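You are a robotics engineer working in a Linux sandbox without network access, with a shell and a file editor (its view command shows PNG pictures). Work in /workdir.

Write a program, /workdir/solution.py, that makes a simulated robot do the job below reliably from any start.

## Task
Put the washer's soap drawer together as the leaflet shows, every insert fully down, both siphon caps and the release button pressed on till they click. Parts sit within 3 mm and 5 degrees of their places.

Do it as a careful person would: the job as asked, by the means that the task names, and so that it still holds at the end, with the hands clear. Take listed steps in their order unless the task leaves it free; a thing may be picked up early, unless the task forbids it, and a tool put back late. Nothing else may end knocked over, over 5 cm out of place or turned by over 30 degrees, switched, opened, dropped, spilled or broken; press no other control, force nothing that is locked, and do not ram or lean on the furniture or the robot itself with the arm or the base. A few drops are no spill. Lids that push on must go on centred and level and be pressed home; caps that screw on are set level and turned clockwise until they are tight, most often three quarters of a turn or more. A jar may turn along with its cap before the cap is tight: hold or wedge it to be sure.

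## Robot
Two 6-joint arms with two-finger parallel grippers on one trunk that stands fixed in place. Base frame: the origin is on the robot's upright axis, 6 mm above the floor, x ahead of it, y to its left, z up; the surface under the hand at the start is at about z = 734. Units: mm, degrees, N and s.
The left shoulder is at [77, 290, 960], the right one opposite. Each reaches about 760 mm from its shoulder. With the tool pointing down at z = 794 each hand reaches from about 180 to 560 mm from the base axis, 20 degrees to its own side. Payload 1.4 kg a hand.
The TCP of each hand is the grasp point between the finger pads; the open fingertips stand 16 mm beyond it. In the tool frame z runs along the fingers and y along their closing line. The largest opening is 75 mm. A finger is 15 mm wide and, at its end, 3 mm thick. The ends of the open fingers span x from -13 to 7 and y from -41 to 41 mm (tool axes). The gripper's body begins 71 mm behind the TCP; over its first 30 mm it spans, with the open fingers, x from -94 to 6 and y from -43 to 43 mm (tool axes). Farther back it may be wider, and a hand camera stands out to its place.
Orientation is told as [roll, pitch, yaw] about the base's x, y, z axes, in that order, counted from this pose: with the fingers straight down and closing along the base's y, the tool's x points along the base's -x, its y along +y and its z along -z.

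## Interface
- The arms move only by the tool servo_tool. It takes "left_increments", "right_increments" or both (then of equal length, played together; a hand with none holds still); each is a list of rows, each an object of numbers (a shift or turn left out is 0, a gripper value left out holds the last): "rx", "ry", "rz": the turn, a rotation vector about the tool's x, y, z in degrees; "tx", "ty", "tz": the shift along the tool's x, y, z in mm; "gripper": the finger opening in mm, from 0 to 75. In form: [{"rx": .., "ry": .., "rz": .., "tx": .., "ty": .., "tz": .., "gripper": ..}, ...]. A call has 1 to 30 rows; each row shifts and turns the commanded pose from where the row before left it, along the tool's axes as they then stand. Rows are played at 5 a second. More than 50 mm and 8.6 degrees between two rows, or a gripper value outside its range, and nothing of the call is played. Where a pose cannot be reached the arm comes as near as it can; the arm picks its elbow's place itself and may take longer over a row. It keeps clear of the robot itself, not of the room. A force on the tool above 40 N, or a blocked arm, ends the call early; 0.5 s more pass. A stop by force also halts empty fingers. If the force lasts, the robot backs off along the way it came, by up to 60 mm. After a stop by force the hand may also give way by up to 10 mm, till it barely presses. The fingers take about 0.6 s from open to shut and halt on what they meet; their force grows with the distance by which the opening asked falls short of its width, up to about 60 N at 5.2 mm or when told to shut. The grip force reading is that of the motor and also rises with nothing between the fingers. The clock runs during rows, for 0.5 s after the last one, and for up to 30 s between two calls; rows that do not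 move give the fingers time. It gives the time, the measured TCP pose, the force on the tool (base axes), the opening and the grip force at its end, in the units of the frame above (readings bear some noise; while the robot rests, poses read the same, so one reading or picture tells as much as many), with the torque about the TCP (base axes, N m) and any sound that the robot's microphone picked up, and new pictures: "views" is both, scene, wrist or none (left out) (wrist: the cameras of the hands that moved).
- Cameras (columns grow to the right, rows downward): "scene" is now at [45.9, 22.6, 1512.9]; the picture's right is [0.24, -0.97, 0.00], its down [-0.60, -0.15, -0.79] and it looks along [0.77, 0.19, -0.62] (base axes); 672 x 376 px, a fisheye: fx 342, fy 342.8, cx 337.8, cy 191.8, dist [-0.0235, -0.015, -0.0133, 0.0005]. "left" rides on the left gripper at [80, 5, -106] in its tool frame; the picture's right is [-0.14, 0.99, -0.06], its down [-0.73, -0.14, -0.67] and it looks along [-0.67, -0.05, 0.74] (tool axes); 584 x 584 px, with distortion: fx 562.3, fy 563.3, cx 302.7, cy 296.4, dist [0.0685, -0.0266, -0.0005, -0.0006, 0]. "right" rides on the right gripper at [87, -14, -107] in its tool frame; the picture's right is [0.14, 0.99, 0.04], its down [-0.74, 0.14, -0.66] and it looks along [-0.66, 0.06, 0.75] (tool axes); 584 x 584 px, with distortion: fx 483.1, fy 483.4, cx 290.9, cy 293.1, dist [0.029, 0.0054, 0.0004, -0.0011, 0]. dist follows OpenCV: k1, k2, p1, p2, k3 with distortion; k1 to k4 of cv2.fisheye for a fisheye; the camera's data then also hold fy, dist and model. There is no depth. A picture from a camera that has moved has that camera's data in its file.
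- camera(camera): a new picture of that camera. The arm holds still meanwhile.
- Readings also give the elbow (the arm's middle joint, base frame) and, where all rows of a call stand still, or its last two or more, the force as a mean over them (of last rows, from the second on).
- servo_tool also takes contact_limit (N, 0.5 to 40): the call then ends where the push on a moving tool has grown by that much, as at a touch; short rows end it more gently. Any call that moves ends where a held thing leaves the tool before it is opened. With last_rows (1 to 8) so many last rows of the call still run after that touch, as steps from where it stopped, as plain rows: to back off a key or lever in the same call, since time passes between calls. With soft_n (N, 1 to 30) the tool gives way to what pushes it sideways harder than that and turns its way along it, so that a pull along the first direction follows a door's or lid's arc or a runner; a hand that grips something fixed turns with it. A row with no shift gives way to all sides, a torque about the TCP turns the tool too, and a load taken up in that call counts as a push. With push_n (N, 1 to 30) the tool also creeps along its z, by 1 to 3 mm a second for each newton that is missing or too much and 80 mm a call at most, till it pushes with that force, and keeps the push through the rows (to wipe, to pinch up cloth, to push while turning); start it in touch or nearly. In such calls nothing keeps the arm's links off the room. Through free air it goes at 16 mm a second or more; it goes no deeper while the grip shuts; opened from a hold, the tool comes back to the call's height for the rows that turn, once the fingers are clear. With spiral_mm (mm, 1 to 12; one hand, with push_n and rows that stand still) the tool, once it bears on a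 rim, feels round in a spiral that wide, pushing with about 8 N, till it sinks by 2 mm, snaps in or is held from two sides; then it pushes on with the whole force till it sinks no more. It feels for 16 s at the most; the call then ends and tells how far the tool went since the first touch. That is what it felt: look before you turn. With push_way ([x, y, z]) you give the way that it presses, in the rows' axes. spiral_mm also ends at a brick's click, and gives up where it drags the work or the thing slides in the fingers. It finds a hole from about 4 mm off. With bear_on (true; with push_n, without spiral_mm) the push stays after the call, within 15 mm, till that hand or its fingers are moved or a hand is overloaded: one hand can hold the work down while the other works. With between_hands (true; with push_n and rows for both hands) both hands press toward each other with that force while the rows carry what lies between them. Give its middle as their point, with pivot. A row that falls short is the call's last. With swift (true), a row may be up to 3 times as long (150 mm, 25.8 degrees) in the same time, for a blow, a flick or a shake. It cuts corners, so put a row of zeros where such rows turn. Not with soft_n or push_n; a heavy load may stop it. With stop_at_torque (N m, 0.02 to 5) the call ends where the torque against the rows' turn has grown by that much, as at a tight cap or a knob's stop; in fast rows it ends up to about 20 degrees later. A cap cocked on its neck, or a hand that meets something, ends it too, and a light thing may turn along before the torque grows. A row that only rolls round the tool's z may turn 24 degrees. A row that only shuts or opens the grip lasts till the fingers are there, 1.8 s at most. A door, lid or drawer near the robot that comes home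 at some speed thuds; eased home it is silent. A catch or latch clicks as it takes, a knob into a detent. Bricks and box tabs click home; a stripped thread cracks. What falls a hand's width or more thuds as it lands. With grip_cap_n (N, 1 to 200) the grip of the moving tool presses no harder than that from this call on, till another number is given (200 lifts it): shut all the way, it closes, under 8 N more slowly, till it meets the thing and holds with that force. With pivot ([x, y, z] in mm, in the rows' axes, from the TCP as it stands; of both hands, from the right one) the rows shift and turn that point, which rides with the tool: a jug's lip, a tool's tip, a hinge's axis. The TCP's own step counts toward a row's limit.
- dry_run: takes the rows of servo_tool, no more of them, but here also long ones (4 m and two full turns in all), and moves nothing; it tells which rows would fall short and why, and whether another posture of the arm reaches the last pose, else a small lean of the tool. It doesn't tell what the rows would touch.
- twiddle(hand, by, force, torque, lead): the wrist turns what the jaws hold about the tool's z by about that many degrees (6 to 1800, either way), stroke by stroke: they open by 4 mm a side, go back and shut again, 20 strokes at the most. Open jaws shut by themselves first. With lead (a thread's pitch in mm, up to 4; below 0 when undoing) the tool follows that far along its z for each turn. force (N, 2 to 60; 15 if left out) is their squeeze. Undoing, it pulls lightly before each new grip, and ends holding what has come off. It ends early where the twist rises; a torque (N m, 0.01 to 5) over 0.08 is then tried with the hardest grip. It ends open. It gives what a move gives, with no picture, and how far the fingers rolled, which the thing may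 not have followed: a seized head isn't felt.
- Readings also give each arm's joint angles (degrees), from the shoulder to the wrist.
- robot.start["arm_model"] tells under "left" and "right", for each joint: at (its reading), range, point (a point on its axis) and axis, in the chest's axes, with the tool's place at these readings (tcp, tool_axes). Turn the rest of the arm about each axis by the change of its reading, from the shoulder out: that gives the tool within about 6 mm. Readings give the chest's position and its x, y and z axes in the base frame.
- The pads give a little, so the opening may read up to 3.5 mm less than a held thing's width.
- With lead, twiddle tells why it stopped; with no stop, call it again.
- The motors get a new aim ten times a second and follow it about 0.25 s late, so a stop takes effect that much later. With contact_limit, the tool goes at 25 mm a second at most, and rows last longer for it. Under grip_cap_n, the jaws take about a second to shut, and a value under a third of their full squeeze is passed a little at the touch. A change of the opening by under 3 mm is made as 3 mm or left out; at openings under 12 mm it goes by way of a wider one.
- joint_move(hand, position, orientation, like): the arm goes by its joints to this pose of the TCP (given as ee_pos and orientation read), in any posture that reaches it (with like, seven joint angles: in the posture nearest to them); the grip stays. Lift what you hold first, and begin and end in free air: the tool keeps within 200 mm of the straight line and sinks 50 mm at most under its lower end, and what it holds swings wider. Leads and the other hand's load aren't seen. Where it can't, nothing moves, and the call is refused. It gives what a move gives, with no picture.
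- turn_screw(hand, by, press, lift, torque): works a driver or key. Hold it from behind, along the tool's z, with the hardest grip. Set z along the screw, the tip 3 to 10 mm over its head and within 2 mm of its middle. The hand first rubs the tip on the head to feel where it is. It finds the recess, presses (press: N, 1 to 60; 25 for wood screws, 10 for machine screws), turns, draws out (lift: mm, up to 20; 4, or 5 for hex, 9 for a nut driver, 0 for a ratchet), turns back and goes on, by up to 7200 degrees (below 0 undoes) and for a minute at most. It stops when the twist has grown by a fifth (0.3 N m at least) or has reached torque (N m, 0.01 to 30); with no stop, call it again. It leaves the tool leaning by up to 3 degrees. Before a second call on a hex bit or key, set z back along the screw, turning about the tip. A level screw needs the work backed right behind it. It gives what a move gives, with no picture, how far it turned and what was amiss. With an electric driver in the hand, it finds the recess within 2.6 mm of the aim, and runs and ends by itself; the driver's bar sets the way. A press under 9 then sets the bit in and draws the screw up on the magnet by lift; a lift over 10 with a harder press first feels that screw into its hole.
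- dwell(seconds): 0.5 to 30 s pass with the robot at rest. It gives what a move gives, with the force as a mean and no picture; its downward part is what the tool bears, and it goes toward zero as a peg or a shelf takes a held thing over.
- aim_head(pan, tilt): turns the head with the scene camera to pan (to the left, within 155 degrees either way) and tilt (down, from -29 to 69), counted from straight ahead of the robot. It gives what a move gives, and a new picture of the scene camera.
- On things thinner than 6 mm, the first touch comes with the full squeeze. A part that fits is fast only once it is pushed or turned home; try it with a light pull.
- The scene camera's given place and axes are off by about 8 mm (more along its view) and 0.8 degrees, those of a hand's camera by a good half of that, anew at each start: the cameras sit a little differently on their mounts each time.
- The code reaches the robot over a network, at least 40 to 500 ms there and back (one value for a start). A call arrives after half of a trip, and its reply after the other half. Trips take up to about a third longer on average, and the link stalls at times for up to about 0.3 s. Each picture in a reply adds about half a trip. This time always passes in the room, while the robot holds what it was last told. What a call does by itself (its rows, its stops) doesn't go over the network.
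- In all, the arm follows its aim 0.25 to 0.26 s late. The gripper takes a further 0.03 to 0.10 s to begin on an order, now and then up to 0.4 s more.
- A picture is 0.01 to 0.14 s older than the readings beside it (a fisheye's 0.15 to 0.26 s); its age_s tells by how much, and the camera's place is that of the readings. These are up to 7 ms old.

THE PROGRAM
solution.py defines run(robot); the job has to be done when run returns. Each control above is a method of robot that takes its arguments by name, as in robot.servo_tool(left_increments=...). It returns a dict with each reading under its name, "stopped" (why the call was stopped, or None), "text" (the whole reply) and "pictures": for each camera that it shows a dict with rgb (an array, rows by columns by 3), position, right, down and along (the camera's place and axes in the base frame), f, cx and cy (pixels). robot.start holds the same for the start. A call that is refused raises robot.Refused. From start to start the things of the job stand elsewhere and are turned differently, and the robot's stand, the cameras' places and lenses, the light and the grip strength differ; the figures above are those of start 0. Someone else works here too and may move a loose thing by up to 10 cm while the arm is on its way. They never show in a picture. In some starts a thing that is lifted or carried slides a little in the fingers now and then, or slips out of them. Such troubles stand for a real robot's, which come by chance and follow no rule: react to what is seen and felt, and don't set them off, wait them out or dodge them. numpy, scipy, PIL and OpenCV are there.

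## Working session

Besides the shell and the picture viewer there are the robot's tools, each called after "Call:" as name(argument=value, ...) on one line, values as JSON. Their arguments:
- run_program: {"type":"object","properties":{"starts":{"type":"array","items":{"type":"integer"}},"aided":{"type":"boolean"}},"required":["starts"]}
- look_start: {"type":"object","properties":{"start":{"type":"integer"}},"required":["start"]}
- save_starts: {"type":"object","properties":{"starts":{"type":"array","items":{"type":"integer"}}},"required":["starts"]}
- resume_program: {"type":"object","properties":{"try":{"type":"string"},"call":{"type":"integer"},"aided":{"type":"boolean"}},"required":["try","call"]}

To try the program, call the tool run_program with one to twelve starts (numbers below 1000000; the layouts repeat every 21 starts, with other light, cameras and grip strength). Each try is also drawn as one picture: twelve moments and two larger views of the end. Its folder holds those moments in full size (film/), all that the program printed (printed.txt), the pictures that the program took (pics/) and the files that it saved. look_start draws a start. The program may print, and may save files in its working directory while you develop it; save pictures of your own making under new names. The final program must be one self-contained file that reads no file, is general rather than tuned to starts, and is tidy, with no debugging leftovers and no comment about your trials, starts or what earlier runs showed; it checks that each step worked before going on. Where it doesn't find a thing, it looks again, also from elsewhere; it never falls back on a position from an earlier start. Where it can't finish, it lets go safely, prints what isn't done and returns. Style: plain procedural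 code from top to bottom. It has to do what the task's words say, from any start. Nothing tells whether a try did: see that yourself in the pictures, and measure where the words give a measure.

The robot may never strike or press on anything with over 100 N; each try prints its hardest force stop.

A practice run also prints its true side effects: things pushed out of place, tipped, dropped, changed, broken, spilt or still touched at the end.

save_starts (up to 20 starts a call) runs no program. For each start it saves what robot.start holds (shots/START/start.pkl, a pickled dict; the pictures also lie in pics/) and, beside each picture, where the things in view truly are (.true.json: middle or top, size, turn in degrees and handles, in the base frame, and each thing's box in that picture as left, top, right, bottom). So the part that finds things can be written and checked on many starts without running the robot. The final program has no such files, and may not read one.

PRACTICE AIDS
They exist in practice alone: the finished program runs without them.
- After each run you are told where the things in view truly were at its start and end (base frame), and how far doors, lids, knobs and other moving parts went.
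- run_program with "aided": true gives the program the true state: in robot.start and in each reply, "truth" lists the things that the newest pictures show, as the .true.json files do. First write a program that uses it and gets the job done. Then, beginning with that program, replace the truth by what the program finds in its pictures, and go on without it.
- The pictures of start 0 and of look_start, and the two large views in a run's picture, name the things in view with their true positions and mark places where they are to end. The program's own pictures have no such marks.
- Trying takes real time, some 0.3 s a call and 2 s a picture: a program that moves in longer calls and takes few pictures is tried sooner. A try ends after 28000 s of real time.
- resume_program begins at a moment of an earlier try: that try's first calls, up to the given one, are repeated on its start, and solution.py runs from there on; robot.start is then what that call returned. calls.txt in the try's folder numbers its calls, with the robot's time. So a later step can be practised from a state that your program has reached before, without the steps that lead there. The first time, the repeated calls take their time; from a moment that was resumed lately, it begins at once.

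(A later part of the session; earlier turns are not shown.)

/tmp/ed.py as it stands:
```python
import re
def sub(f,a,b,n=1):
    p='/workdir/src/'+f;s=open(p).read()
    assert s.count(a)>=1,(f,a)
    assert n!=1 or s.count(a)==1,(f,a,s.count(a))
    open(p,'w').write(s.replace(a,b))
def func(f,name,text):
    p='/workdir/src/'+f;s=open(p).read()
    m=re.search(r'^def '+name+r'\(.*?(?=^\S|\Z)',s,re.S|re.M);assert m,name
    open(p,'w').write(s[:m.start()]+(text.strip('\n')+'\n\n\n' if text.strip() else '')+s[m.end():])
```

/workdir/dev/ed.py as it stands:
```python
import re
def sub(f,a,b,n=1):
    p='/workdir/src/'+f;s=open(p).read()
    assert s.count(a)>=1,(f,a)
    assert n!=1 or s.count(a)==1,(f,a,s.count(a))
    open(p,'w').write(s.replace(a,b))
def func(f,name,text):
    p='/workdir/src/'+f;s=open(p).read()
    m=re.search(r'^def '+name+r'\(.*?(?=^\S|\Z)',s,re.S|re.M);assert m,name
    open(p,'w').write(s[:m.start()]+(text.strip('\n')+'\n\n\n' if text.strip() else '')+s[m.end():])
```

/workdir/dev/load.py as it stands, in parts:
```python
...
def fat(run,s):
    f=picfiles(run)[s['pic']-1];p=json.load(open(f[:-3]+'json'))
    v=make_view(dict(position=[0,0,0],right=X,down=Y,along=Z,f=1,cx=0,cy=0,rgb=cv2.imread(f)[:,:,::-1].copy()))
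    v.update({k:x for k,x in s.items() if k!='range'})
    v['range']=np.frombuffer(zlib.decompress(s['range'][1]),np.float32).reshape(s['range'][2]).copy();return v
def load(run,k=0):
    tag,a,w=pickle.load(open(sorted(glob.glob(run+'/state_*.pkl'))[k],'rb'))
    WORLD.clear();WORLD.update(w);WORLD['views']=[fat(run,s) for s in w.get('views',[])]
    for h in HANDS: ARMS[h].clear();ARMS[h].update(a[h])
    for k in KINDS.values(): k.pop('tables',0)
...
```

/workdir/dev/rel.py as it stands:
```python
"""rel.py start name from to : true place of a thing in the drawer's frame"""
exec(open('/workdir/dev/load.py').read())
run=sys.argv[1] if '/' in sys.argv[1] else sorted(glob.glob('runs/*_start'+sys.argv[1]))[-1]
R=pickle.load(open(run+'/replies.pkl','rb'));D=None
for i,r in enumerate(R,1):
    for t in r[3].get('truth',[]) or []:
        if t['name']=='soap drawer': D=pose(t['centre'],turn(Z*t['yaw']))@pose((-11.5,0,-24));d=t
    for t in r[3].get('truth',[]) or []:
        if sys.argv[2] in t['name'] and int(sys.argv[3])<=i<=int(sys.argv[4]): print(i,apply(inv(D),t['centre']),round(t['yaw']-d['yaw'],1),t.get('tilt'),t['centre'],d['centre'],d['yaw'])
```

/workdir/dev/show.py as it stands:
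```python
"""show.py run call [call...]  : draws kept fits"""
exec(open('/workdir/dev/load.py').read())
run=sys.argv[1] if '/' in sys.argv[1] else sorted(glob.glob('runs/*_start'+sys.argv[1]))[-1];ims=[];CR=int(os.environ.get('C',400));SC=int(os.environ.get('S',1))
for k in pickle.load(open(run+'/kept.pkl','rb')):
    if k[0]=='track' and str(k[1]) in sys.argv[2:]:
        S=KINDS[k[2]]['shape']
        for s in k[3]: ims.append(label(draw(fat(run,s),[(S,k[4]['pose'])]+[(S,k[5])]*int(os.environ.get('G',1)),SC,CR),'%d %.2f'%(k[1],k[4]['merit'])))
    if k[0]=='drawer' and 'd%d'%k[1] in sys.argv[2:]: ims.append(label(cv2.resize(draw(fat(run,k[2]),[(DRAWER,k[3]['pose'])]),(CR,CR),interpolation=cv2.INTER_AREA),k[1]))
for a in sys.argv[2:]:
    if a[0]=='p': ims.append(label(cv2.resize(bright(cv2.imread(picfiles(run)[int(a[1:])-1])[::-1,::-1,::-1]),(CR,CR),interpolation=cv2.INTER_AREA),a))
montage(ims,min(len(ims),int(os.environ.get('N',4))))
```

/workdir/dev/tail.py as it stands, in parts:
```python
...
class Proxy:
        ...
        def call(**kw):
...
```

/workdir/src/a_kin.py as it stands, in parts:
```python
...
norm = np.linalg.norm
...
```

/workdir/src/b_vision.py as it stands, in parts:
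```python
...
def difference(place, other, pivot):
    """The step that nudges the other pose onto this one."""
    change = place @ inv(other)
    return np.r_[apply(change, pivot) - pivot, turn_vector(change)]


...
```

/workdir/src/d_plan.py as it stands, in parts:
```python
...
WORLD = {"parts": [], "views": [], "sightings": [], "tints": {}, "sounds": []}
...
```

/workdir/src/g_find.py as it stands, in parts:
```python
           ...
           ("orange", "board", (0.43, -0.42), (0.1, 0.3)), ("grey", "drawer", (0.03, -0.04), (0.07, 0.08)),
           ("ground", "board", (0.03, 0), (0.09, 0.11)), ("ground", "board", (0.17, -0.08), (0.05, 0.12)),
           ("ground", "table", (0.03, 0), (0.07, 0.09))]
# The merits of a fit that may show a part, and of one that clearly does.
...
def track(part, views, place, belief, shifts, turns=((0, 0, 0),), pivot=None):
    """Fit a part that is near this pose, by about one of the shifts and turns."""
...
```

```bash
cd /workdir && cp -r src /tmp/src_bak10 && python - <<'EOF'
exec(open('dev/ed.py').read())
sub('g_find.py','''           ("ground", "board", (0.03, 0), (0.09, 0.11)), ("ground", "board", (0.17, -0.08), (0.05, 0.12)),
           ("ground", "table", (0.03, 0), (0.07, 0.09))]''','''           ("grey", "table", (0.15, -0.02), (0.04, 0.06)), ("ground", "table", (0.03, 0), (0.07, 0.09)),
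           ("ground", "board", (0.03, 0), (0.09, 0.11)), ("ground", "board", (0.17, -0.08), (0.05, 0.12))]''')
EOF
cat > dev/rt.py <<'EOF'
"""rt.py run call... : redo kept tracks with the present code"""
exec(open('/workdir/dev/load.py').read())
run=sys.argv[1];load(run,-1)
for k in pickle.load(open(run+'/kept.pkl','rb')):
    if k[0]=='track' and str(k[1]) in sys.argv[2:]:
        WORLD['parts'],WORLD['drawer']=k[-2],k[-1]
        part=min([p for p in WORLD['parts'] if p['kind']==k[2]],key=lambda p:0 if p['pose'] is None else norm(p['pose']-k[5]))
        f=track(part,[fat(run,s) for s in k[3]],*k[5:10]);print(k[1],k[2],'%.2f -> %.2f'%(k[4]['merit'],f['merit']),difference(f['pose'],k[4]['pose'],f['pivot']))
EOF
python dev/rt.py runs/034_start4019 465 467 469; python dev/rt.py runs/031_start2024 432
(F=1 python dev/sv.py runs/031_start2033 runs/034_start401[1-4] > /tmp/sv1.txt 2>&1 &  F=1 python dev/sv.py runs/034_start401[5-9] > /tmp/sv2.txt 2>&1; wait); cat /tmp/sv1.txt /tmp/sv2.txt | grep -v "^0" | cut -c1-200
```

```text
465 panel 0.36 -> 0.66 [-0.2  0.   0.2  0.1 -0.2 -0.1]
467 panel 0.34 -> 0.53 [ 0.2  0.   0.   0.1 -0.4  0. ]
469 panel 0.35 -> 0.58 [ 0.1  0.  -0.1  0.  -0.1 -0.1]
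432 panel 0.50 -> 0.69 [-0.2 -0.1  0.2  0.1 -0.   0.1]
      gri 0.80 str 0.71 gat 0.70 pan 0.66 div 0.73 cap 0.75 cap 0.72 but 0.78
      err [('cap', 4)]
      gri 0.71 str 0.67 gat 0.75 pan 0.68 div 0.68 cap 0.78 cap 0.73 but 0.77
      err [('pan', 5)]
      gri 0.74 str 0.64 gat 0.70 pan 0.68 div 0.72 cap 0.66 cap 0.68 but 0.74
      err []
      gri 0.77 str 0.69 gat 0.75 pan 0.63 div 0.71 cap 0.75 cap 0.73 but 0.73
      err []
      gri 0.78 str 0.67 gat 0.71 pan 0.72 div 0.73 cap 0.74 cap 0.69 but 0.70
      err []
      gri 0.75 str 0.71 gat 0.70 pan 0.61 div 0.76 cap 0.70 cap 0.73 but 0.66
      err []
      gri 0.76 str 0.73 gat 0.67 pan 0.66 div 0.72 cap 0.74 cap 0.77 but 0.78
      err [('str', 5)]
      gri 0.83 str 0.72 gat 0.72 pan 0.70 div 0.72 cap 0.77 cap 0.76 but 0.58
      err []
      gri 0.78 str 0.67 gat 0.77 pan 0.40 pan 0.72 div 0.69 cap 0.70 cap 0.80 but 0.77
      err []
      gri 0.77 str 0.72 gat 0.73 pan 0.74 div 0.73 cap 0.69 cap 0.70 but 0.53
      err [('cap', 4)]
```

```bash
cd /workdir && grep -n "PLAN\|TROUBLE" runs/034_start4016/log.txt | grep -i "grille" | cut -c1-170; grep -n "PLAN\|TROUBLE" runs/034_start4015/log.txt | grep -i "divider" | cut -c1-170; grep -n "PLAN\|TROUBLE" runs/034_start4017/log.txt | grep -i "grille" | cut -c1-170;  awk '/PLAN grille grille .* True/{f=1} /RESULT grille/{f=0} f' runs/034_start4016/log.txt | grep -v "drawer\|registered" | cut -c1-110 | head -90
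```

```text
279:330/70 PLAN grille grille right True False 58.0 [-41, -40] [ 653.8 -402.7  757.9] [ 534.4 -119.3  797.5]
508:547/131 TROUBLE the grille does not go in
516:558/133 PLAN grille grille right True False 38.0 [5, 5] [308.3 135.9 747.3] [ 534.4 -119.3  797.5]
231:285/57 PLAN divider divider left True False 29.0 [-35, -35] [491.9 201.5 757.1] [513.6 -44.1 760.5]
197:247/50 PLAN grille grille right True False 38.0 [-15, -15] [ 569.8 -388.5  751.3] [ 498.1 -108.   791.1]
330/70 PLAN grille grille right True False 58.0 [-41, -40] [ 653.8 -402.7  757.9] [ 534.4 -119.3  797.5]
332/71 take grille 0.59 640 [ 0.5  1.2  0.1 -0.1 -0.4  1. ]
334/71   descend [-0.6 -0.2  0. ] 0
336/71 gripped 31.2 [-0.4 -0.2  0.4 -0.2  0.2 -0.1]
338/71 lift [ 0.6 -0.6 -2.1]
344/73 in hand 2 0.74 871 [ 0.7  0.  -2.3 -0.1  0.3  0.1]
352/73 lined up [ 2.4  4.2  0.   3.7 -0.9  0.7] [ 2.3  2.1 17.3  0.7 -2.9 -0.6]
354/75 in hand 2 0.75 849 [ 0.6  0.  -2.2 -0.2  0.3  0.1]
361/75 lined up [ 0.4  0.1  0.   1.5 -0.7  0.1] [-0.5  1.2  5.4 -0.3 -1.2 -0.1]
362/75   land 1.1 [-0.9  1.3 -1.2  2.2 -0.4 -0.4] [-2.9 -2.1  2.2]
363/75   land 1.1 [-1.4  1.5 -1.7  2.1 -0.3 -0.4] [-3.2 -1.9  4.7]
365/77 in hand 2 0.77 717 [ 0.7  0.1 -2.3 -0.1  0.3  0.1]
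365/77   on rim [-1.1  2.2 -0.5  2.2 -0.4 -0.4]
366/77   feel 2.5 [-0.1  2.1 -1.1  1.9 -0.6 -0.5] [-4.4 -1.6  6. ]
367/77   feel 3.7 [ 1.4  2.3 -1.   1.8 -0.7 -0.6] [-2.1 -0.2  5.3]
368/77   feel 4.9 [ 2.2  1.7 -1.1  1.4 -0.8 -0.6] [ 0.  -0.4  6.4]
369/77   land 1.1 [-0.3  3.7 -0.2  1.8 -0.5 -0.5] [-5.1 -2.3  4.9]
371/79 in hand 2 0.76 749 [ 0.8  0.1 -2.4 -0.1  0.2  0.1]
371/79   on rim [-1.5  3.2 -0.1  2.  -0.5 -0.5]
372/79   feel 2.5 [-0.3  2.7 -0.4  1.9 -0.6 -0.6] [-2.8 -1.7  6.1]
373/79   feel 3.7 [ 0.4  3.1 -0.8  1.9 -0.7 -0.5] [-2.1 -0.8  5.7]
374/79   feel 4.9 [ 0.9  2.2 -1.2  1.7 -0.9 -0.6] [-2.  -0.1  6.3]
375/79   land 1.1 [-1.9  3.   0.1  1.9 -0.6 -0.4] [-5.2 -1.8  4.1]
377/81 in hand 2 0.75 768 [ 0.7  0.1 -2.4 -0.1  0.1  0.1]
377/81   on rim [-1.5  3.3  0.1  1.9 -0.5 -0.4]
378/81   feel 1.3 [-1.6  3.2 -0.2  1.8 -0.5 -0.4] [-2.4 -2.1  4.9]
379/81   feel 1.9 [-1.5  3.  -0.3  1.8 -0.5 -0.4] [-2.6 -1.3  5.3]
380/81   feel 2.6 [-1.4  2.9 -0.4  1.7 -0.6 -0.3] [-2.6 -0.8  5.3]
381/81   feel 3.4 [-2.1  2.4 -0.8  1.5 -0.6 -0.6] [-3.2 -2.6  4.9]
382/81   feel 4.3 [-1.9  1.8 -1.1  1.4 -0.6 -0.5] [-2.4 -0.3  7. ]
383/81   land 1.1 [-2.   3.1  0.1  1.4 -0.4 -0.6] [-3.2 -0.8  4.9]
385/83 in hand 2 0.76 778 [ 0.6  0.1 -2.3 -0.1  0.1  0.1]
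385/83   on rim [-1.8  3.2  0.1  1.5 -0.4 -0.6]
386/83   feel 1.3 [-1.   3.7 -0.2  1.4 -0.7 -0.4] [-4.6 -2.   5.3]
387/83   feel 1.9 [-0.4  3.9 -0.3  1.4 -0.8 -0.5] [-4.6 -1.3  4.9]
388/83   feel 2.6 [ 0.4  4.2 -0.2  1.2 -0.9 -0.6] [-4.  -2.1  5.3]
389/83   feel 3.4 [ 0.9  4.  -0.1  1.  -1.  -0.6] [-3.  -0.9  5.8]
390/83   feel 4.3 [ 1.2  3.6 -0.1  0.8 -1.1 -0.6] [-2.6 -0.4  4.8]
391/83   land 1.1 [-0.7  6.   0.7  1.  -0.8 -0.5] [-4.4 -2.1  4.2]
393/83 lift [-1.1  0.  -2.6]
397/85 in hand 2 0.73 851 [ 0.6  0.1 -2.2 -0.3 -0.1  0.1]
398/85 lined up [ 1.6 -0.7  0.   0.7 -1.1  0. ] [-1.2 -0.4  3.7 -0.8 -0.5 -0. ]
400/87 in hand 2 0.75 806 [ 0.7  0.1 -2.4 -0.2 -0.1  0.1]
403/87 lined up [ 0.6  0.3  0.   2.2 -0.6 -0. ] [-0.3  1.   5.4 -0.2 -1.9  0.1]
404/87   land 1.1 [-1.3  2.3 -0.1  2.3 -1.1 -0.2] [-3.7 -2.3  1.6]
405/87   land 1.1 [-1.8  2.2 -0.6  2.2 -1.1 -0.2] [-5.7 -2.6  3.3]
407/89 in hand 2 0.76 751 [ 0.6  0.1 -2.3 -0.1  0.1  0.1]
407/89   on rim [ 0.6  3.1  0.2  2.1 -0.9 -0.3]
408/89   feel 1.3 [-1.2  2.7 -0.3  2.1 -0.5 -0.5] [-2.8 -3.8  4.7]
409/89   feel 1.9 [-4.2  2.1 -0.4  2.  -0.2  0.1] [-2.1 -2.7  4.2]
410/89   land 1.1 [-3.4  2.6 -0.4  2.1 -0.4 -0.1] [-3.2 -2.6  4.6]
412/91 in hand 2 0.77 713 [ 0.7  0.1 -2.4 -0.1  0.1  0.1]
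412/91   on rim [-2.8  2.9 -0.2  2.2 -0.4 -0.3]
413/91   feel 2.5 [ 0.1  2.9 -0.6  2.  -0.6 -0.6] [-2.6 -1.5  3.2]
414/91   feel 3.7 [ 1.   3.  -0.5  1.9 -0.8 -0.6] [-2.1  0.5  5.3]
415/91   feel 4.9 [ 2.   2.4 -0.8  1.6 -1.  -0.6] [-0.8  0.   4.9]
416/91   land 1.1 [-0.1  3.8  0.3  1.8 -0.7 -0.6] [-3.  -1.1  5.1]
418/93 in hand 2 0.76 761 [ 0.7  0.1 -2.4 -0.1  0.1  0.1]
418/93   on rim [-2.5  3.   0.1  1.9 -0.8 -0.5]
419/93   feel 1.3 [-1.6  3.1 -0.2  1.9 -1.  -0.3] [-4.9 -1.6  4.1]
420/93   feel 1.9 [-1.4  3.1 -0.3  1.9 -1.  -0.3] [-5.2 -0.3  4.7]
421/93   feel 2.6 [-1.2  3.  -0.4  1.9 -1.1 -0.3] [-3.1 -0.5  6. ]
422/93   feel 3.4 [-0.6  3.1 -0.5  1.8 -1.1 -0.4] [-4.3 -0.4  5.1]
423/93   feel 4.3 [-0.2  2.9 -0.5  1.6 -1.3 -0.4] [-2.4 -0.3  6.5]
424/93   land 1.1 [-3.4  3.5 -0.   1.8 -1.  -0.2] [-3.3 -1.8  5.1]
426/95 in hand 2 0.78 764 [ 0.7  0.1 -2.4 -0.2 -0.   0.1]
426/95   on rim [-2.5  3.8  0.4  1.8 -0.9 -0.2]
427/95   feel 1.3 [-1.8  3.9  0.3  1.8 -0.7 -0.5] [-3.3 -1.1  5.2]
428/95   feel 1.9 [-0.9  3.8  0.2  1.7 -0.8 -0.6] [-2.3 -1.5  6.1]
429/95   feel 2.6 [-0.3  3.7  0.1  1.7 -0.9 -0.6] [-1.4 -0.3  6.3]
430/95   feel 3.4 [-0.3  3.4 -0.2  1.6 -0.9 -0.5] [-1.6 -0.6  5.6]
431/95   feel 4.3 [ 0.1  3.2 -0.5  1.6 -0.9 -0.6] [-1.7 -0.6  6.1]
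432/95   land 1.1 [-2.2  3.7  0.5  1.7 -0.7 -0.5] [-2.7 -0.9  4. ]
434/95 lift [-0.5 -0.2 -3.3]
438/97 in hand 2 0.74 846 [ 0.5  0.1 -2.2 -0.2 -0.2  0.1]
440/97 lined up [ 0.7 -0.3  0.   0.6 -0.7 -0.1] [-1.   1.1  5.9 -0.1 -0.3  0.1]
442/99 in hand 2 0.75 822 [ 0.7  0.1 -2.4 -0.2 -0.2  0.1]
445/99 lined up [-0.   0.1  0.   0.9 -0.5  0.2] [-0.7  2.1  7.   0.2 -0.6 -0.2]
446/99   land 1.1 [-1.3  1.9 -1.1  2.3  0.1 -0.3] [-1.9 -0.8  2.3]
447/99   land 1.1 [-1.4  1.3 -1.7  2.2 -0.  -0.3] [-3.7 -0.7  4. ]
449/101 in hand 2 0.77 719 [ 0.6  0.1 -2.3 -0.2 -0.1  0.1]
449/101   on rim [ 0.3  2.5 -0.7  2.3 -0.1 -0.4]
450/101   feel 2.5 [-0.   1.9 -1.3  2.1 -0.2 -0.2] [-3.8 -1.6  4.8]
451/101   feel 3.7 [-0.3  1.3 -1.5  2.  -0.1 -0.2] [-2.  -2.   4.9]
452/101   feel 4.9 [-0.3  0.1 -1.8  1.7 -0.1 -0.3] [-0.3  0.2  6.4]
453/101   land 1.1 [-0.3  1.5 -0.9  2.  -0.1 -0.4] [-3.5 -1.3  4.9]
455/103 in hand 2 0.78 731 [ 0.5  0.1 -2.3 -0.2 -0.2  0.1]
455/103   on rim [ 0.2  1.9 -0.7  2.  -0.1 -0.5]
456/103   feel 2.5 [ 0.5  1.4 -1.2  1.8 -0.1 -0.4] [-3.4 -1.2  5.2]
457/103   feel 3.7 [ 0.3  0.7 -1.4  1.7 -0.2 -0.3] [-0.8 -0.4  5.2]
```

```bash
cd /workdir && awk '/PLAN divider divider .* True/{f=1} /RESULT divider/{f=0} f' runs/034_start4015/log.txt | grep -v "drawer\|registered\|in hand" | cut -c1-100 | head -60; awk '/PLAN grille grille .* True/{f=1} /RESULT grille/{f=0} f' runs/034_start4017/log.txt | grep -v "drawer\|registered\|in hand" | cut -c1-100 | head -60
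```

```text
285/57 PLAN divider divider left True False 29.0 [-35, -35] [491.9 201.5 757.1] [513.6 -44.1 760.5]
287/58 take divider 0.69 173 [0.2 0.2 0.  0.1 0.  0.1]
289/58   descend [-0.7  0.4  0.2] 0
291/58 gripped 2.2 [-0.3  1.   0.1 -0.1 -0.2 -0.2]
293/58 lift [-0.3 -0.4 -1.9]
300/60 lined up [ 0.4  1.5  0.  -0.4 -0.4  0.3] [ 3.   2.   9.7  0.4 -0.2 -0.3]
303/62 lined up [ 0.3 -0.4  0.  -0.9 -0.4  0.1] [ 1.2  2.  10.6  0.4  0.3 -0.1]
304/62   land 1.1 [ 1.7  3.9  8.5  3.4  0.3 -0.2] [-1.1  1.2  1.2]
305/62   land 1.1 [ 1.2  3.9  7.2  3.3  0.3 -0.1] [-1.3  0.7  1.3]
306/62   land 1.1 [ 1.   3.5  4.3  3.   0.5 -0.1] [-1.2  0.5  1.9]
307/62   land 1.1 [-0.1  2.  -2.6  2.5  0.9 -0.1] [-3.   2.3  0.3]
308/62   land 1.1 [-0.1  1.4 -2.9  2.4  0.9 -0.2] [-0.2  0.   2.3]
309/62   land 1.45 [-0.1  1.4 -3.   2.4  0.9 -0.2] [-1.2  1.8  3.2]
311/64   on rim [-0.1  2.4 -2.4  2.3  0.8 -0.1]
312/64   feel 2.5 [ 2.5  0.4 -2.8  2.1  0.8 -0.5] [1.4 0.5 4.2]
313/64   feel 3.7 [ 3.2 -0.4 -3.1  1.9  0.7 -0.1] [1.3 2.3 3.7]
314/64   feel 4.9 [ 2.4 -2.  -3.7  1.7  0.8 -0.1] [0.9 3.4 3.8]
315/64   land 1.1 [ 1.1  1.8 -2.3  2.2  0.6  0.3] [-0.4  1.7  1.4]
316/64   land 1.45 [ 0.4  2.4 -2.5  2.3  0.6  0.4] [ 0.  -0.4  3.9]
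318/66   on rim [-0.2  2.6 -2.7  2.1  0.7  0.5]
319/66   feel 2.5 [ 1.4  0.7 -3.1  1.8  1.  -0.6] [0.3 0.2 5.1]
320/66   feel 3.7 [ 2.1 -0.2 -3.3  1.7  0.9 -0.3] [-0.8  3.   4.6]
321/66   feel 4.9 [ 1.8 -1.5 -3.9  1.5  0.9 -0.3] [1.  2.7 5.5]
322/66   land 1.1 [ 0.3  1.9 -2.6  2.   0.8  0. ] [-1.4  1.3  2.7]
324/68   on rim [-0.4  2.5 -2.7  1.9  0.7  0.1]
325/68   feel 2.5 [ 1.1  0.8 -3.   1.7  0.8 -0.4] [0.5 0.3 4.8]
326/68   feel 3.7 [ 1.7  0.3 -3.4  1.6  0.7 -0.4] [0.9 1.8 4.8]
327/68   feel 4.9 [ 1.6 -0.9 -3.7  1.4  0.7 -0.2] [2.1 1.8 5.2]
328/68   land 1.1 [ 0.2  2.1 -2.7  1.9  0.7  0.1] [0.1 0.4 3.1]
330/70   on rim [-0.3  2.4 -2.8  1.8  0.7  0.2]
331/70   feel 2.5 [ 0.7  1.1 -3.1  1.6  0.8 -0.2] [ 1.4 -1.5  4.3]
332/70   feel 3.7 [ 1.1  0.3 -3.2  1.5  0.7 -0.2] [-0.1  2.6  4.5]
333/70   feel 4.9 [ 0.7 -0.9 -3.5  1.2  0.7 -0.2] [3.7 2.4 5. ]
334/70   land 1.1 [-0.   1.9 -2.9  1.7  0.7  0.2] [ 1.7 -0.9  2.9]
336/70 lift [ 0.1 -0.4 -1.8]
342/72 lined up [-1.2 -1.   0.  -0.2 -0.7 -0.2] [ 0.7  3.8 12.6  0.3 -0.6  0.2]
346/74 lined up [ 0.2 -0.   0.   0.1 -0.6  0.1] [ 1.7  2.3 11.9  0.5 -0.8 -0. ]
347/74   land 1.1 [ 1.2  4.  10.1  3.3 -0.7 -0. ] [-1.2  0.3  2.1]
348/74   land 1.1 [ 1.   3.9  7.   3.1 -0.5 -0. ] [-1.3  0.1  0.6]
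349/74   land 1.1 [ 0.6  3.2  3.9  2.8 -0.3  0. ] [-1.4  0.3  1.3]
350/74   land 1.1 [ 0.4  2.6  0.7  2.5 -0.2 -0.1] [-2.3  1.4  1.5]
351/74   land 1.1 [-0.1  1.9 -2.6  2.3  0.1  0. ] [-2.9  1.6  1.6]
352/74   land 1.1 [-0.   1.8 -2.8  2.3  0.1  0. ] [-1.6  3.1  2.4]
353/74   land 1.45 [-0.5  2.2 -3.3  2.3  0.1  0. ] [-1.8  2.2  2.5]
354/74   land 1.8 [-0.3  3.4 -4.3  2.5  0.1  0.1] [-3.5  3.   4.3]
356/76   on rim [ 1.4  3.1 -3.2  2.6 -0.   0.2]
357/76   feel 2.5 [ 1.8  1.4 -3.7  2.4  0.3 -0.5] [-1.2  1.   4.8]
358/76   feel 3.7 [ 2.6  0.2 -3.9  2.3  0.3 -0.4] [-0.2  1.2  5.4]
359/76   feel 4.9 [ 2.1 -1.6 -4.7  2.   0.3 -0.3] [0.9 1.  4.8]
360/76   land 1.1 [ 2.6  1.9 -3.1  2.5  0.1  0.1] [-3.2  2.   2.8]
362/78   on rim [ 4.   3.3 -1.9  2.9 -0.   0.2]
363/78   feel 2.5 [ 1.   3.8 -2.3  2.9  0.5 -0.3] [-0.5  0.1  2.4]
364/78   feel 3.7 [-0.4  3.3 -2.7  2.7  0.7 -0.2] [ 0.3 -0.2  4.7]
365/78   feel 4.9 [-1.7  2.5 -2.9  2.5  0.9 -0.1] [ 2.  -2.1  5.1]
366/78   land 1.1 [ 1.1  4.  -2.   2.9  0.4 -0. ] [-1.2  0.3  3.2]
368/80   on rim [-0.2  3.1 -3.3  2.8  0.5 -0.1]
369/80   feel 2.5 [ 2.5  1.2 -3.6  2.7  0.5 -0.4] [ 0.5 -0.1  4.5]
370/80   feel 3.7 [ 3.3  0.4 -4.   2.6  0.2 -0.1] [0.7 0.8 4.8]
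371/80   feel 4.9 [ 2.8 -0.6 -4.4  2.4  0.3 -0.1] [1.4 1.7 4.7]
372/80   land 1.1 [ 1.9  2.2 -3.5  2.9  0.2  0.2] [-0.4 -0.4  3. ]
247/50 PLAN grille grille right True False 38.0 [-15, -15] [ 569.8 -388.5  751.3] [ 498.1 -108.   79
249/51 take grille 0.76 587 [1.8 1.6 0.1 0.  0.1 0.2]
251/51   descend [-1.8 -1.1 -0.8] 0
254/51 gripped 11.0 [-0.6 -1.9 -1.6  0.2 -0.2 -0.2]
256/51 lift [-0.7  1.  -2.4]
265/53 lined up [-1.7  0.   0.  -0.9 -0.6 -0.1] [-0.7  3.5  5.6  0.1  1.2  0.1]
268/55 lined up [-0.5  0.1  0.  -0.7 -0.8 -0.3] [-0.5  2.   4.7 -0.2  0.9  0.3]
269/55   land 1.1 [-1.1  2.6 -0.   2.3  1.8 -0.1] [-4.5 -1.4  1.3]
270/55   land 1.1 [-1.1  2.5 -0.3  2.2  1.8 -0.1] [-2.9 -0.5  1.8]
271/55   land 1.45 [-1.1  2.4 -0.5  2.2  1.8 -0.1] [-6.1 -1.3  3.7]
273/57   on rim [-1.8  2.9  1.   2.4  1.8 -0.1]
274/57   feel 1.3 [-1.   2.1  0.5  2.1  1.5 -0.3] [-4.4 -1.4  3.5]
275/57   feel 1.9 [ 1.2  0.4  0.2  1.8  1.1 -0.3] [-3.5  0.7  3.5]
276/57   land 1.1 [-0.   1.3  0.5  1.9  1.1 -0.2] [-2.4 -1.2  3.4]
278/59   on rim [ 0.5  1.3  0.5  2.   1.1 -0.1]
279/59   feel 1.3 [-1.3  1.4  0.8  1.9  1.1 -0.4] [-5.4 -2.7  2.8]
280/59   feel 1.9 [-2.2  1.8  0.8  2.   1.1 -0.1] [-6.9 -3.   3.6]
281/59   feel 2.6 [-4.8  4.8  1.1  2.5  1.6 -0.3] [-5.2 -3.   2.8]
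282/59   land 1.1 [-3.1  5.2  1.1  2.4  1.5 -0.5] [-2.4 -0.4  3.6]
284/61   on rim [-1.9  5.7  0.7  2.5  1.3 -0.7]
285/61   feel 1.3 [ 0.2  4.6 -0.   2.2  1.   0.2] [-3.2 -1.3  3.8]
286/61   feel 1.9 [ 1.4  1.4 -0.3  1.5  0.7 -0.4] [-1.5 -1.1  4.3]
287/61   feel 2.6 [ 1.8  0.3 -0.5  1.3  0.6 -0.1] [1.  1.5 5.4]
288/61   land 1.1 [ 1.7  1.7 -0.2  1.7  0.6 -0.1] [-5.7 -1.8  2.9]
290/63   on rim [0.6 1.8 0.4 1.7 0.7 0. ]
291/63   feel 1.3 [-1.5  2.3  0.5  1.8  0.9 -0.2] [-3.7 -2.1  4. ]
292/63   feel 1.9 [-2.2  2.   0.7  1.9  0.9 -0.1] [-1.9 -1.1  4. ]
293/63   feel 2.6 [-4.3  2.8  0.6  2.1  1.1 -0.3] [-5.4 -3.2  3.9]
294/63   land 1.1 [-2.5  3.3  0.4  1.9  0.9 -0.4] [-1.1  0.2  3.7]
296/63 lift [ 0.8  0.3 -1.6]
302/65 lined up [ 0.1  1.   0.   0.1 -0.7  0.3] [-0.1  2.5  8.2  0.2  0.3 -0.3]
304/67 lined up [ 0.3  0.2  0.   0.1 -0.7  0.1] [-0.8  2.   7.6  0.2  0.3 -0.1]
305/67   land 1.1 [-1.2  2.   0.5  2.5  0.9 -0.4] [-3.  -0.3  1.1]
306/67   land 1.1 [-0.9  1.7 -0.6  2.3  0.9 -0.4] [-0.8  0.7  2.3]
307/67   land 1.1 [-1.   1.6 -0.7  2.3  0.9 -0.3] [-1.8 -0.7  2.8]
309/69   on rim [-0.8  1.8  0.3  2.4  1.  -0.5]
310/69   feel 1.3 [-2.5  5.5  0.3  3.3  1.3  0.2] [-3.1 -0.7  1.9]
311/69   land 1.1 [-1.9  6.   0.3  3.4  1.3  0.1] [-0.9 -0.2  3.8]
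313/71   on rim [-2.2  6.   0.3  3.3  1.2  0.2]
314/71   feel 1.3 [-1.9  4.5 -0.1  3.   1.1 -0.2] [-0.9 -0.8  3. ]
315/71   feel 1.9 [-0.7  2.  -0.3  2.4  0.7 -0.2] [0.1 0.6 3.8]
316/71   feel 2.6 [ 0.6 -1.1 -0.7  1.8  0.4 -0.1] [-2.6 -0.3  5.1]
317/71   land 1.1 [ 0.4  0.8 -0.5  2.2  0.4 -0. ] [-5.9 -2.   3.4]
319/73   on rim [ 0.6  1.2 -0.2  2.3  0.4 -0. ]
320/73   feel 2.5 [ 0.3 -1.1 -0.5  1.8  0.3 -0.1] [-2.6 -0.6  3.4]
321/73   feel 3.7 [-0.6 -4.2 -6.   0.9  0.1 -0.2] [3.  0.8 0.8]
322/73   land 1.1 [ 0.  -1.1 -6.6  1.4  0.3 -0.2] [-0.1  0.7  3.1]
323/73   push 0.0 [0.3 0.  1.  0.1 0.1 0. ] [-6.  -2.3  1.5] 11.0
324/73   push 4.0 [ 0.1 -0.2 -0.1 -0.   0.1  0.2] [-5.3 -2.4  4.8] 11.0
325/73   push 8.0 [ 0.4 -0.1 -1.2 -0.1  0.1  0.1] [-0.9  1.4 12. ] 11.0
326/73 relaxed [ 0.5 -0.4  1.6]
```

```bash
cd /workdir && python dev/rel.py runs/034_start4015 divider 296 460 | cut -c1-60 | awk 'NR%2==0'; grep "on rim" runs/034_start4015/log.txt | awk -F/ '$1>296 && $1<460' | cut -c1-80; python dev/rel.py runs/034_start4015 divider 460 700 | cut -c1-60 | tail -1
```

```text
297 [ 5.7 26.5 98. ] 179.0 3 [511.0, -32.0, 852.0] [484.0, -
299 [ 5.7 26.5 98. ] 179.0 3 [511.0, -32.0, 852.0] [484.0, -
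301 [ 6.3 30.6 91. ] 180.0 3 [515.0, -33.0, 845.0] [484.0, -
303 [ 5.2 31.5 91. ] 180.0 3 [516.0, -32.0, 845.0] [484.0, -
305 [ 5.1 32.5 88. ] 180.0 3 [517.0, -32.0, 842.0] [484.0, -
307 [ 4.3 30.4 78. ] 180.0 3 [515.0, -31.0, 832.0] [484.0, -
309 [ 4.3 30.4 78. ] 180.0 3 [515.0, -31.0, 832.0] [484.0, -
311 [ 4.3 30.4 78. ] 180.0 3 [515.0, -31.0, 832.0] [484.0, -
313 [ 3.3 30.3 78. ] 180.0 3 [515.0, -30.0, 832.0] [484.0, -
315 [ 3.3 30.3 78. ] 181.0 3 [515.0, -30.0, 832.0] [484.0, -
317 [ 3.3 30.3 78. ] 181.0 3 [515.0, -30.0, 832.0] [484.0, -
319 [ 3.3 30.3 78. ] 180.0 3 [515.0, -30.0, 832.0] [484.0, -
321 [ 3.3 30.3 78. ] 180.0 3 [515.0, -30.0, 832.0] [484.0, -
323 [ 3.3 30.3 78. ] 180.0 3 [515.0, -30.0, 832.0] [484.0, -
325 [ 3.3 30.3 78. ] 180.0 3 [515.0, -30.0, 832.0] [484.0, -
327 [ 3.3 30.3 78. ] 180.0 3 [515.0, -30.0, 832.0] [484.0, -
329 [ 3.3 30.3 78. ] 180.0 3 [515.0, -30.0, 832.0] [484.0, -
331 [ 3.3 30.3 78. ] 180.0 3 [515.0, -30.0, 832.0] [484.0, -
333 [ 3.3 30.3 78. ] 180.0 3 [515.0, -30.0, 832.0] [484.0, -
335 [ 4.3 30.4 78. ] 180.0 3 [515.0, -31.0, 832.0] [484.0, -
337 [ 3.4 29.3 97. ] 180.0 4 [514.0, -30.0, 851.0] [484.0, -
339 [ 3.4 29.3 97. ] 180.0 4 [514.0, -30.0, 851.0] [484.0, -
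341 [ 3.2 31.3 93. ] 180.0 4 [516.0, -30.0, 847.0] [484.0, -
343 [ 4.1 32.4 93. ] 180.0 5 [517.0, -31.0, 847.0] [484.0, -
345 [ 4.2 31.4 93. ] 180.0 5 [516.0, -31.0, 847.0] [484.0, -
347 [ 6.3 30.6 92. ] 180.0 4 [515.0, -33.0, 846.0] [484.0, -
349 [ 5.3 30.5 86. ] 180.0 4 [515.0, -32.0, 840.0] [484.0, -
351 [ 4.4 29.4 79. ] 180.0 3 [514.0, -31.0, 833.0] [484.0, -
353 [ 4.4 29.4 79. ] 180.0 3 [514.0, -31.0, 833.0] [484.0, -
355 [ 5.3 30.5 78. ] 180.0 4 [515.0, -32.0, 832.0] [484.0, -
357 [ 4.3 30.4 78. ] 180.0 4 [515.0, -31.0, 832.0] [484.0, -
359 [ 4.3 30.4 78. ] 180.0 4 [515.0, -31.0, 832.0] [484.0, -
361 [ 4.3 30.4 78. ] 180.0 4 [515.0, -31.0, 832.0] [484.0, -
363 [ 4.3 30.4 78. ] 180.0 4 [515.0, -31.0, 832.0] [484.0, -
365 [ 3.3 30.3 78. ] 180.0 4 [515.0, -30.0, 832.0] [484.0, -
367 [ 3.3 30.3 78. ] 180.0 4 [515.0, -30.0, 832.0] [484.0, -
369 [ 3.3 30.3 78. ] 180.0 4 [515.0, -30.0, 832.0] [484.0, -
371 [ 3.3 30.3 78. ] 180.0 4 [515.0, -30.0, 832.0] [484.0, -
373 [ 3.3 30.3 78. ] 180.0 4 [515.0, -30.0, 832.0] [484.0, -
375 [ 3.3 30.3 78. ] 180.0 4 [515.0, -30.0, 832.0] [484.0, -
377 [ 3.3 30.3 78. ] 180.0 4 [515.0, -30.0, 832.0] [484.0, -
379 [ 3.2 31.3 78. ] 180.0 4 [515.0, -30.0, 832.0] [483.0, -
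381 [ 3.2 31.3 91. ] 180.0 3 [515.0, -30.0, 845.0] [483.0, -
383 [  1.3  30.1 100. ] 180.0 4 [514.0, -28.0, 854.0] [483.0
385 [  1.3  30.1 100. ] 180.0 4 [514.0, -28.0, 854.0] [483.0
387 [ 2.2 31.2 90. ] 180.0 4 [515.0, -29.0, 844.0] [483.0, -
389 [ 2.1 32.2 91. ] 180.0 4 [516.0, -29.0, 845.0] [483.0, -
391 [ 2.1 32.2 87. ] 180.0 4 [516.0, -29.0, 841.0] [483.0, -
393 [ 2.1 32.2 80. ] 180.0 3 [516.0, -29.0, 834.0] [483.0, -
395 [ 1.3 30.1 78. ] 180.0 3 [515.0, -28.0, 832.0] [484.0, -
397 [ 1.3 30.1 78. ] 180.0 3 [515.0, -28.0, 832.0] [484.0, -
399 [ 1.3 30.1 78. ] 180.0 3 [515.0, -28.0, 832.0] [484.0, -
401 [-0.8 30.9 78. ] 180.0 3 [516.0, -26.0, 832.0] [484.0, -
403 [-5.8 30.4 78. ] 180.0 4 [516.0, -21.0, 832.0] [484.0, -
405 [-5.8 30.4 78. ] 180.0 4 [516.0, -21.0, 832.0] [484.0, -
407 [-5.8 30.4 78. ] 180.0 4 [516.0, -21.0, 832.0] [484.0, -
409 [-4.8 30.5 78. ] 181.0 3 [516.0, -22.0, 832.0] [484.0, -
411 [-3.8 30.6 78. ] 180.0 3 [516.0, -23.0, 832.0] [484.0, -
413 [-3.8 30.6 78. ] 180.0 3 [516.0, -23.0, 832.0] [484.0, -
415 [-3.8 30.6 78. ] 180.0 4 [516.0, -23.0, 832.0] [484.0, -
417 [-3.8 30.6 78. ] 180.0 4 [516.0, -23.0, 832.0] [484.0, -
419 [-3.9 31.6 78. ] 180.0 4 [516.0, -23.0, 832.0] [483.0, -
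421 [-3.9 31.6 78. ] 180.0 4 [516.0, -23.0, 832.0] [483.0, -
423 [-4.9 31.5 78. ] 180.0 4 [516.0, -23.0, 832.0] [483.0, -
425 [-4.9 31.5 78. ] 180.0 4 [516.0, -23.0, 832.0] [483.0, -
427 [-5.7 29.4 89. ] 180.0 3 [514.0, -22.0, 843.0] [483.0, -
429 [-2.7 29.7 94. ] 180.0 4 [514.0, -25.0, 848.0] [483.0, -
431 [-2.7 29.7 94. ] 180.0 4 [514.0, -25.0, 848.0] [483.0, -
433 [-0.9 31.9 91. ] 180.0 4 [516.0, -27.0, 845.0] [483.0, -
435 [ 0.2 31.  90. ] 180.0 4 [515.0, -28.0, 844.0] [483.0, -
437 [ 0.2 31.  87. ] 180.0 4 [515.0, -28.0, 841.0] [483.0, -
439 [-0.7 29.9 79. ] 180.0 3 [514.0, -27.0, 833.0] [483.0, -
441 [-0.5 27.9 73. ] 180.0 3 [512.0, -27.0, 827.0] [483.0, -
443 [-0.6 28.9 59. ] 180.0 1 [513.0, -27.0, 813.0] [483.0, -
445 [-0.7 29.9 46. ] 180.0 1 [514.0, -27.0, 800.0] [483.0, -
447 [-0.6 28.9 38. ] 180.0 1 [513.0, -27.0, 792.0] [483.0, -
449 [-0.6 28.9 36. ] 180.0 1 [513.0, -27.0, 790.0] [483.0, -
451 [-0.7 29.9 36. ] 180.0 1 [514.0, -27.0, 790.0] [483.0, -
453 [-0.6 28.9 35. ] 180.0 0 [513.0, -27.0, 789.0] [483.0, -
455 [-0.6 28.9 35. ] 180.0 0 [513.0, -27.0, 789.0] [483.0, -
457 [-0.6 28.9 35. ] 180.0 0 [513.0, -27.0, 789.0] [483.0, -
459 [-0.6 28.9 35. ] 180.0 0 [513.0, -27.0, 789.0] [483.0, -
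311/64   on rim [-0.1  2.4 -2.4  2.3  0.8 -0.1]
318/66   on rim [-0.2  2.6 -2.7  2.1  0.7  0.5]
324/68   on rim [-0.4  2.5 -2.7  1.9  0.7  0.1]
330/70   on rim [-0.3  2.4 -2.8  1.8  0.7  0.2]
356/76   on rim [ 1.4  3.1 -3.2  2.6 -0.   0.2]
362/78   on rim [ 4.   3.3 -1.9  2.9 -0.   0.2]
368/80   on rim [-0.2  3.1 -3.3  2.8  0.5 -0.1]
374/82   on rim [ 3.1  3.4 -2.   2.9  0.2  0.2]
398/88   on rim [ 4.2  3.1  0.4  2.2  0.2 -0.2]
407/90   on rim [-6.   3.2 -0.8  2.2  2.4 -0.3]
414/92   on rim [-4.5  3.1 -0.7  2.5  1.7  0.4]
420/94   on rim [-4.4  3.  -0.8  2.7  1.7  0. ]
700 [ 0.4 29.  35. ] 180.0 0 [514.0, -27.0, 789.0] [484.0, -
```

```bash
cd /workdir && grep "drawer\|in hand\|on rim" runs/034_start4015/log.txt | awk -F/ '$1>255 && $1<460' | cut -c1-90 | head -64; python dev/rel.py runs/034_start4015 divider 1 700 | sed 's/.*\] \[/[/' | uniq -c | head; S=2 C=700 N=2 python dev/show.py runs/034_start4015 d311 d362
```

```text
261/52   drawer right 0.6 1119 [ 0.7  0.3 -0.4  0.3  0.3 -0.1]
261/52   drawer left 0.65 1176 [-0.2 -2.1  1.9 -0.2  0.1 -0.1]
261/52 in hand 2 0.63 67 [-0.6  0.  -2.5 -0.  -2.   0. ]
265/54   drawer right 0.58 880 [-0.5  1.3  0.9 -0.1 -0.   0.1]
265/54   drawer left 0.64 1117 [-0.  -0.1 -0.4 -0.1  0.  -0.1]
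265/54 in hand 2 0.68 72 [-0.8  0.  -2.2  0.  -2.5 -0. ]
283/56   drawer right 0.63 960 [-0.   0.4  1.7  0.  -0.1  0.1]
283/56   drawer left 0.64 1161 [ 0.1 -0.1 -0.  -0.   0.  -0. ]
299/60   drawer left 0.64 305 [-0.5 -1.5  1.  -0.1  0.2 -0. ]
299/60   drawer right 0.67 1635 [-0.1  1.3 -0.4  0.3  0.1  0. ]
299/60 in hand 2 0.65 333 [ 1.3  0.1 -1.3  0.1  0.2  0. ]
302/62   drawer left 0.65 305 [-0.6  0.1  0.5 -0.1  0.   0. ]
302/62   drawer right 0.65 1561 [-0.3  0.1 -0.   0.   0.   0.1]
302/62 in hand 2 0.67 330 [ 2.2  0.1 -2.6  0.1  0.4  0. ]
311/64   drawer left 0.61 304 [-0.2  0.1 -1.3  0.2  0.1 -0.1]
311/64   drawer right 0.67 1568 [ 0.4 -0.1  0.  -0.  -0.1 -0.1]
311/64 in hand 2 0.64 317 [ 1.8  0.1 -1.4  0.   0.7  0. ]
311/64   on rim [-0.1  2.4 -2.4  2.3  0.8 -0.1]
318/66   drawer left 0.65 288 [-0.8 -0.4  0.3 -0.  -0.1 -0.1]
318/66   drawer right 0.67 1519 [-0.2 -0.1  0.1 -0.  -0.  -0.1]
318/66 in hand 2 0.63 324 [ 2.   0.1 -1.7 -0.   0.9  0. ]
318/66   on rim [-0.2  2.6 -2.7  2.1  0.7  0.5]
324/68   drawer left 0.64 290 [-0.9 -0.6  0.1  0.   0.  -0.1]
324/68   drawer right 0.67 1536 [-0.1 -0.1  0.  -0.  -0.  -0. ]
324/68 in hand 2 0.64 321 [ 2.1  0.1 -1.9  0.   1.   0. ]
324/68   on rim [-0.4  2.5 -2.7  1.9  0.7  0.1]
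330/70   drawer left 0.64 289 [-0.8 -0.4  0.2  0.  -0.  -0.1]
330/70   drawer right 0.67 1530 [-0.1 -0.1  0.1 -0.  -0.  -0. ]
330/70 in hand 2 0.63 320 [ 2.3  0.2 -2.2  0.   1.1  0. ]
330/70   on rim [-0.3  2.4 -2.8  1.8  0.7  0.2]
340/72   drawer left 0.62 281 [-0.2  0.1  1.4 -0.1  0.  -0. ]
340/72   drawer right 0.65 1565 [-1.3  1.7  0.3  0.1  0.1  0.1]
340/72 in hand 2 0.64 329 [ 1.8  0.2 -2.7  0.1  1.6  0. ]
344/74   drawer left 0.64 277 [-0.1  0.1  0.6 -0.1  0.   0. ]
344/74   drawer right 0.65 1556 [-0.  0. -0.  0.  0.  0.]
344/74 in hand 2 0.65 330 [ 2.5  0.2 -3.5  0.1  1.2  0. ]
356/76   drawer left 0.66 296 [-0.7  1.8 -0.8  0.2 -0.  -0.1]
356/76   drawer right 0.65 1484 [ 0.2 -0.1 -0.   0.   0.  -0. ]
356/76 in hand 2 0.64 318 [ 3.3  0.3 -4.6  0.1  1.2  0. ]
356/76   on rim [ 1.4  3.1 -3.2  2.6 -0.   0.2]
362/78   drawer left 0.65 329 [-0.4  1.5 -0.2  0.1  0.  -0. ]
362/78   drawer right 0.67 1500 [-0.   0.   0.1 -0.   0.   0. ]
362/78 in hand 2 0.63 319 [ 2.3  0.3 -5.1  0.1  0.8  0. ]
362/78   on rim [ 4.   3.3 -1.9  2.9 -0.   0.2]
368/80   drawer left 0.66 287 [-0.2 -1.2  0.3 -0.1 -0.   0. ]
368/80   drawer right 0.66 1514 [-0.   0.1  0.  -0.  -0.   0. ]
368/80 in hand 2 0.63 313 [ 3.6  0.2 -4.9  0.   0.9  0. ]
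368/80   on rim [-0.2  3.1 -3.3  2.8  0.5 -0.1]
374/82   drawer left 0.66 321 [-0.3  1.2 -0.4  0.  -0.1 -0. ]
374/82   drawer right 0.66 1504 [-0.  0. -0.  0. -0.  0.]
374/82 in hand 2 0.62 315 [ 2.4  0.3 -5.3  0.   0.8  0. ]
374/82   on rim [ 3.1  3.4 -2.   2.9  0.2  0.2]
385/84   drawer left 0.66 279 [ 1.2  1.4  1.5 -0.1  0.1  0.1]
385/84   drawer right 0.66 1619 [ 0.   0.2 -0.1 -0.  -0.  -0. ]
385/84 in hand 2 0.63 324 [ 1.3  0.3 -6.5  0.   0.2  0. ]
388/86   drawer left 0.65 285 [-0.   0.2  0.1 -0.2 -0.   0.1]
388/86   drawer right 0.65 1580 [ 0. -0. -0. -0.  0. -0.]
388/86 in hand 2 0.59 322 [ 2.   0.3 -6.9  0.1  0.9  0. ]
398/88   drawer left 0.58 336 [-0.4  2.1 -1.2  0.3 -0.1 -0.1]
398/88   drawer right 0.67 1547 [ 0.2 -0.1  0.   0.   0.  -0. ]
398/88 in hand 2 0.62 318 [ 1.   0.3 -7.1  0.   0.7  0. ]
398/88   on rim [ 4.2  3.1  0.4  2.2  0.2 -0.2]
407/90   drawer left 0.65 303 [-0.8 -0.5  0.5 -0.   0.1 -0. ]
407/90   drawer right 0.64 1560 [ 0.1  0.2 -0.1 -0.  -0.   0. ]
    377 [484.0, -35.0, 778.0] -96.0
     16 [483.0, -35.0, 778.0] -96.0
     24 [484.0, -35.0, 778.0] -96.0
      5 [483.0, -35.0, 778.0] -96.0
    224 [483.0, -36.0, 778.0] -96.0
      3 [484.0, -36.0, 778.0] -96.0
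     51 [484.0, -35.0, 778.0] -96.0
```

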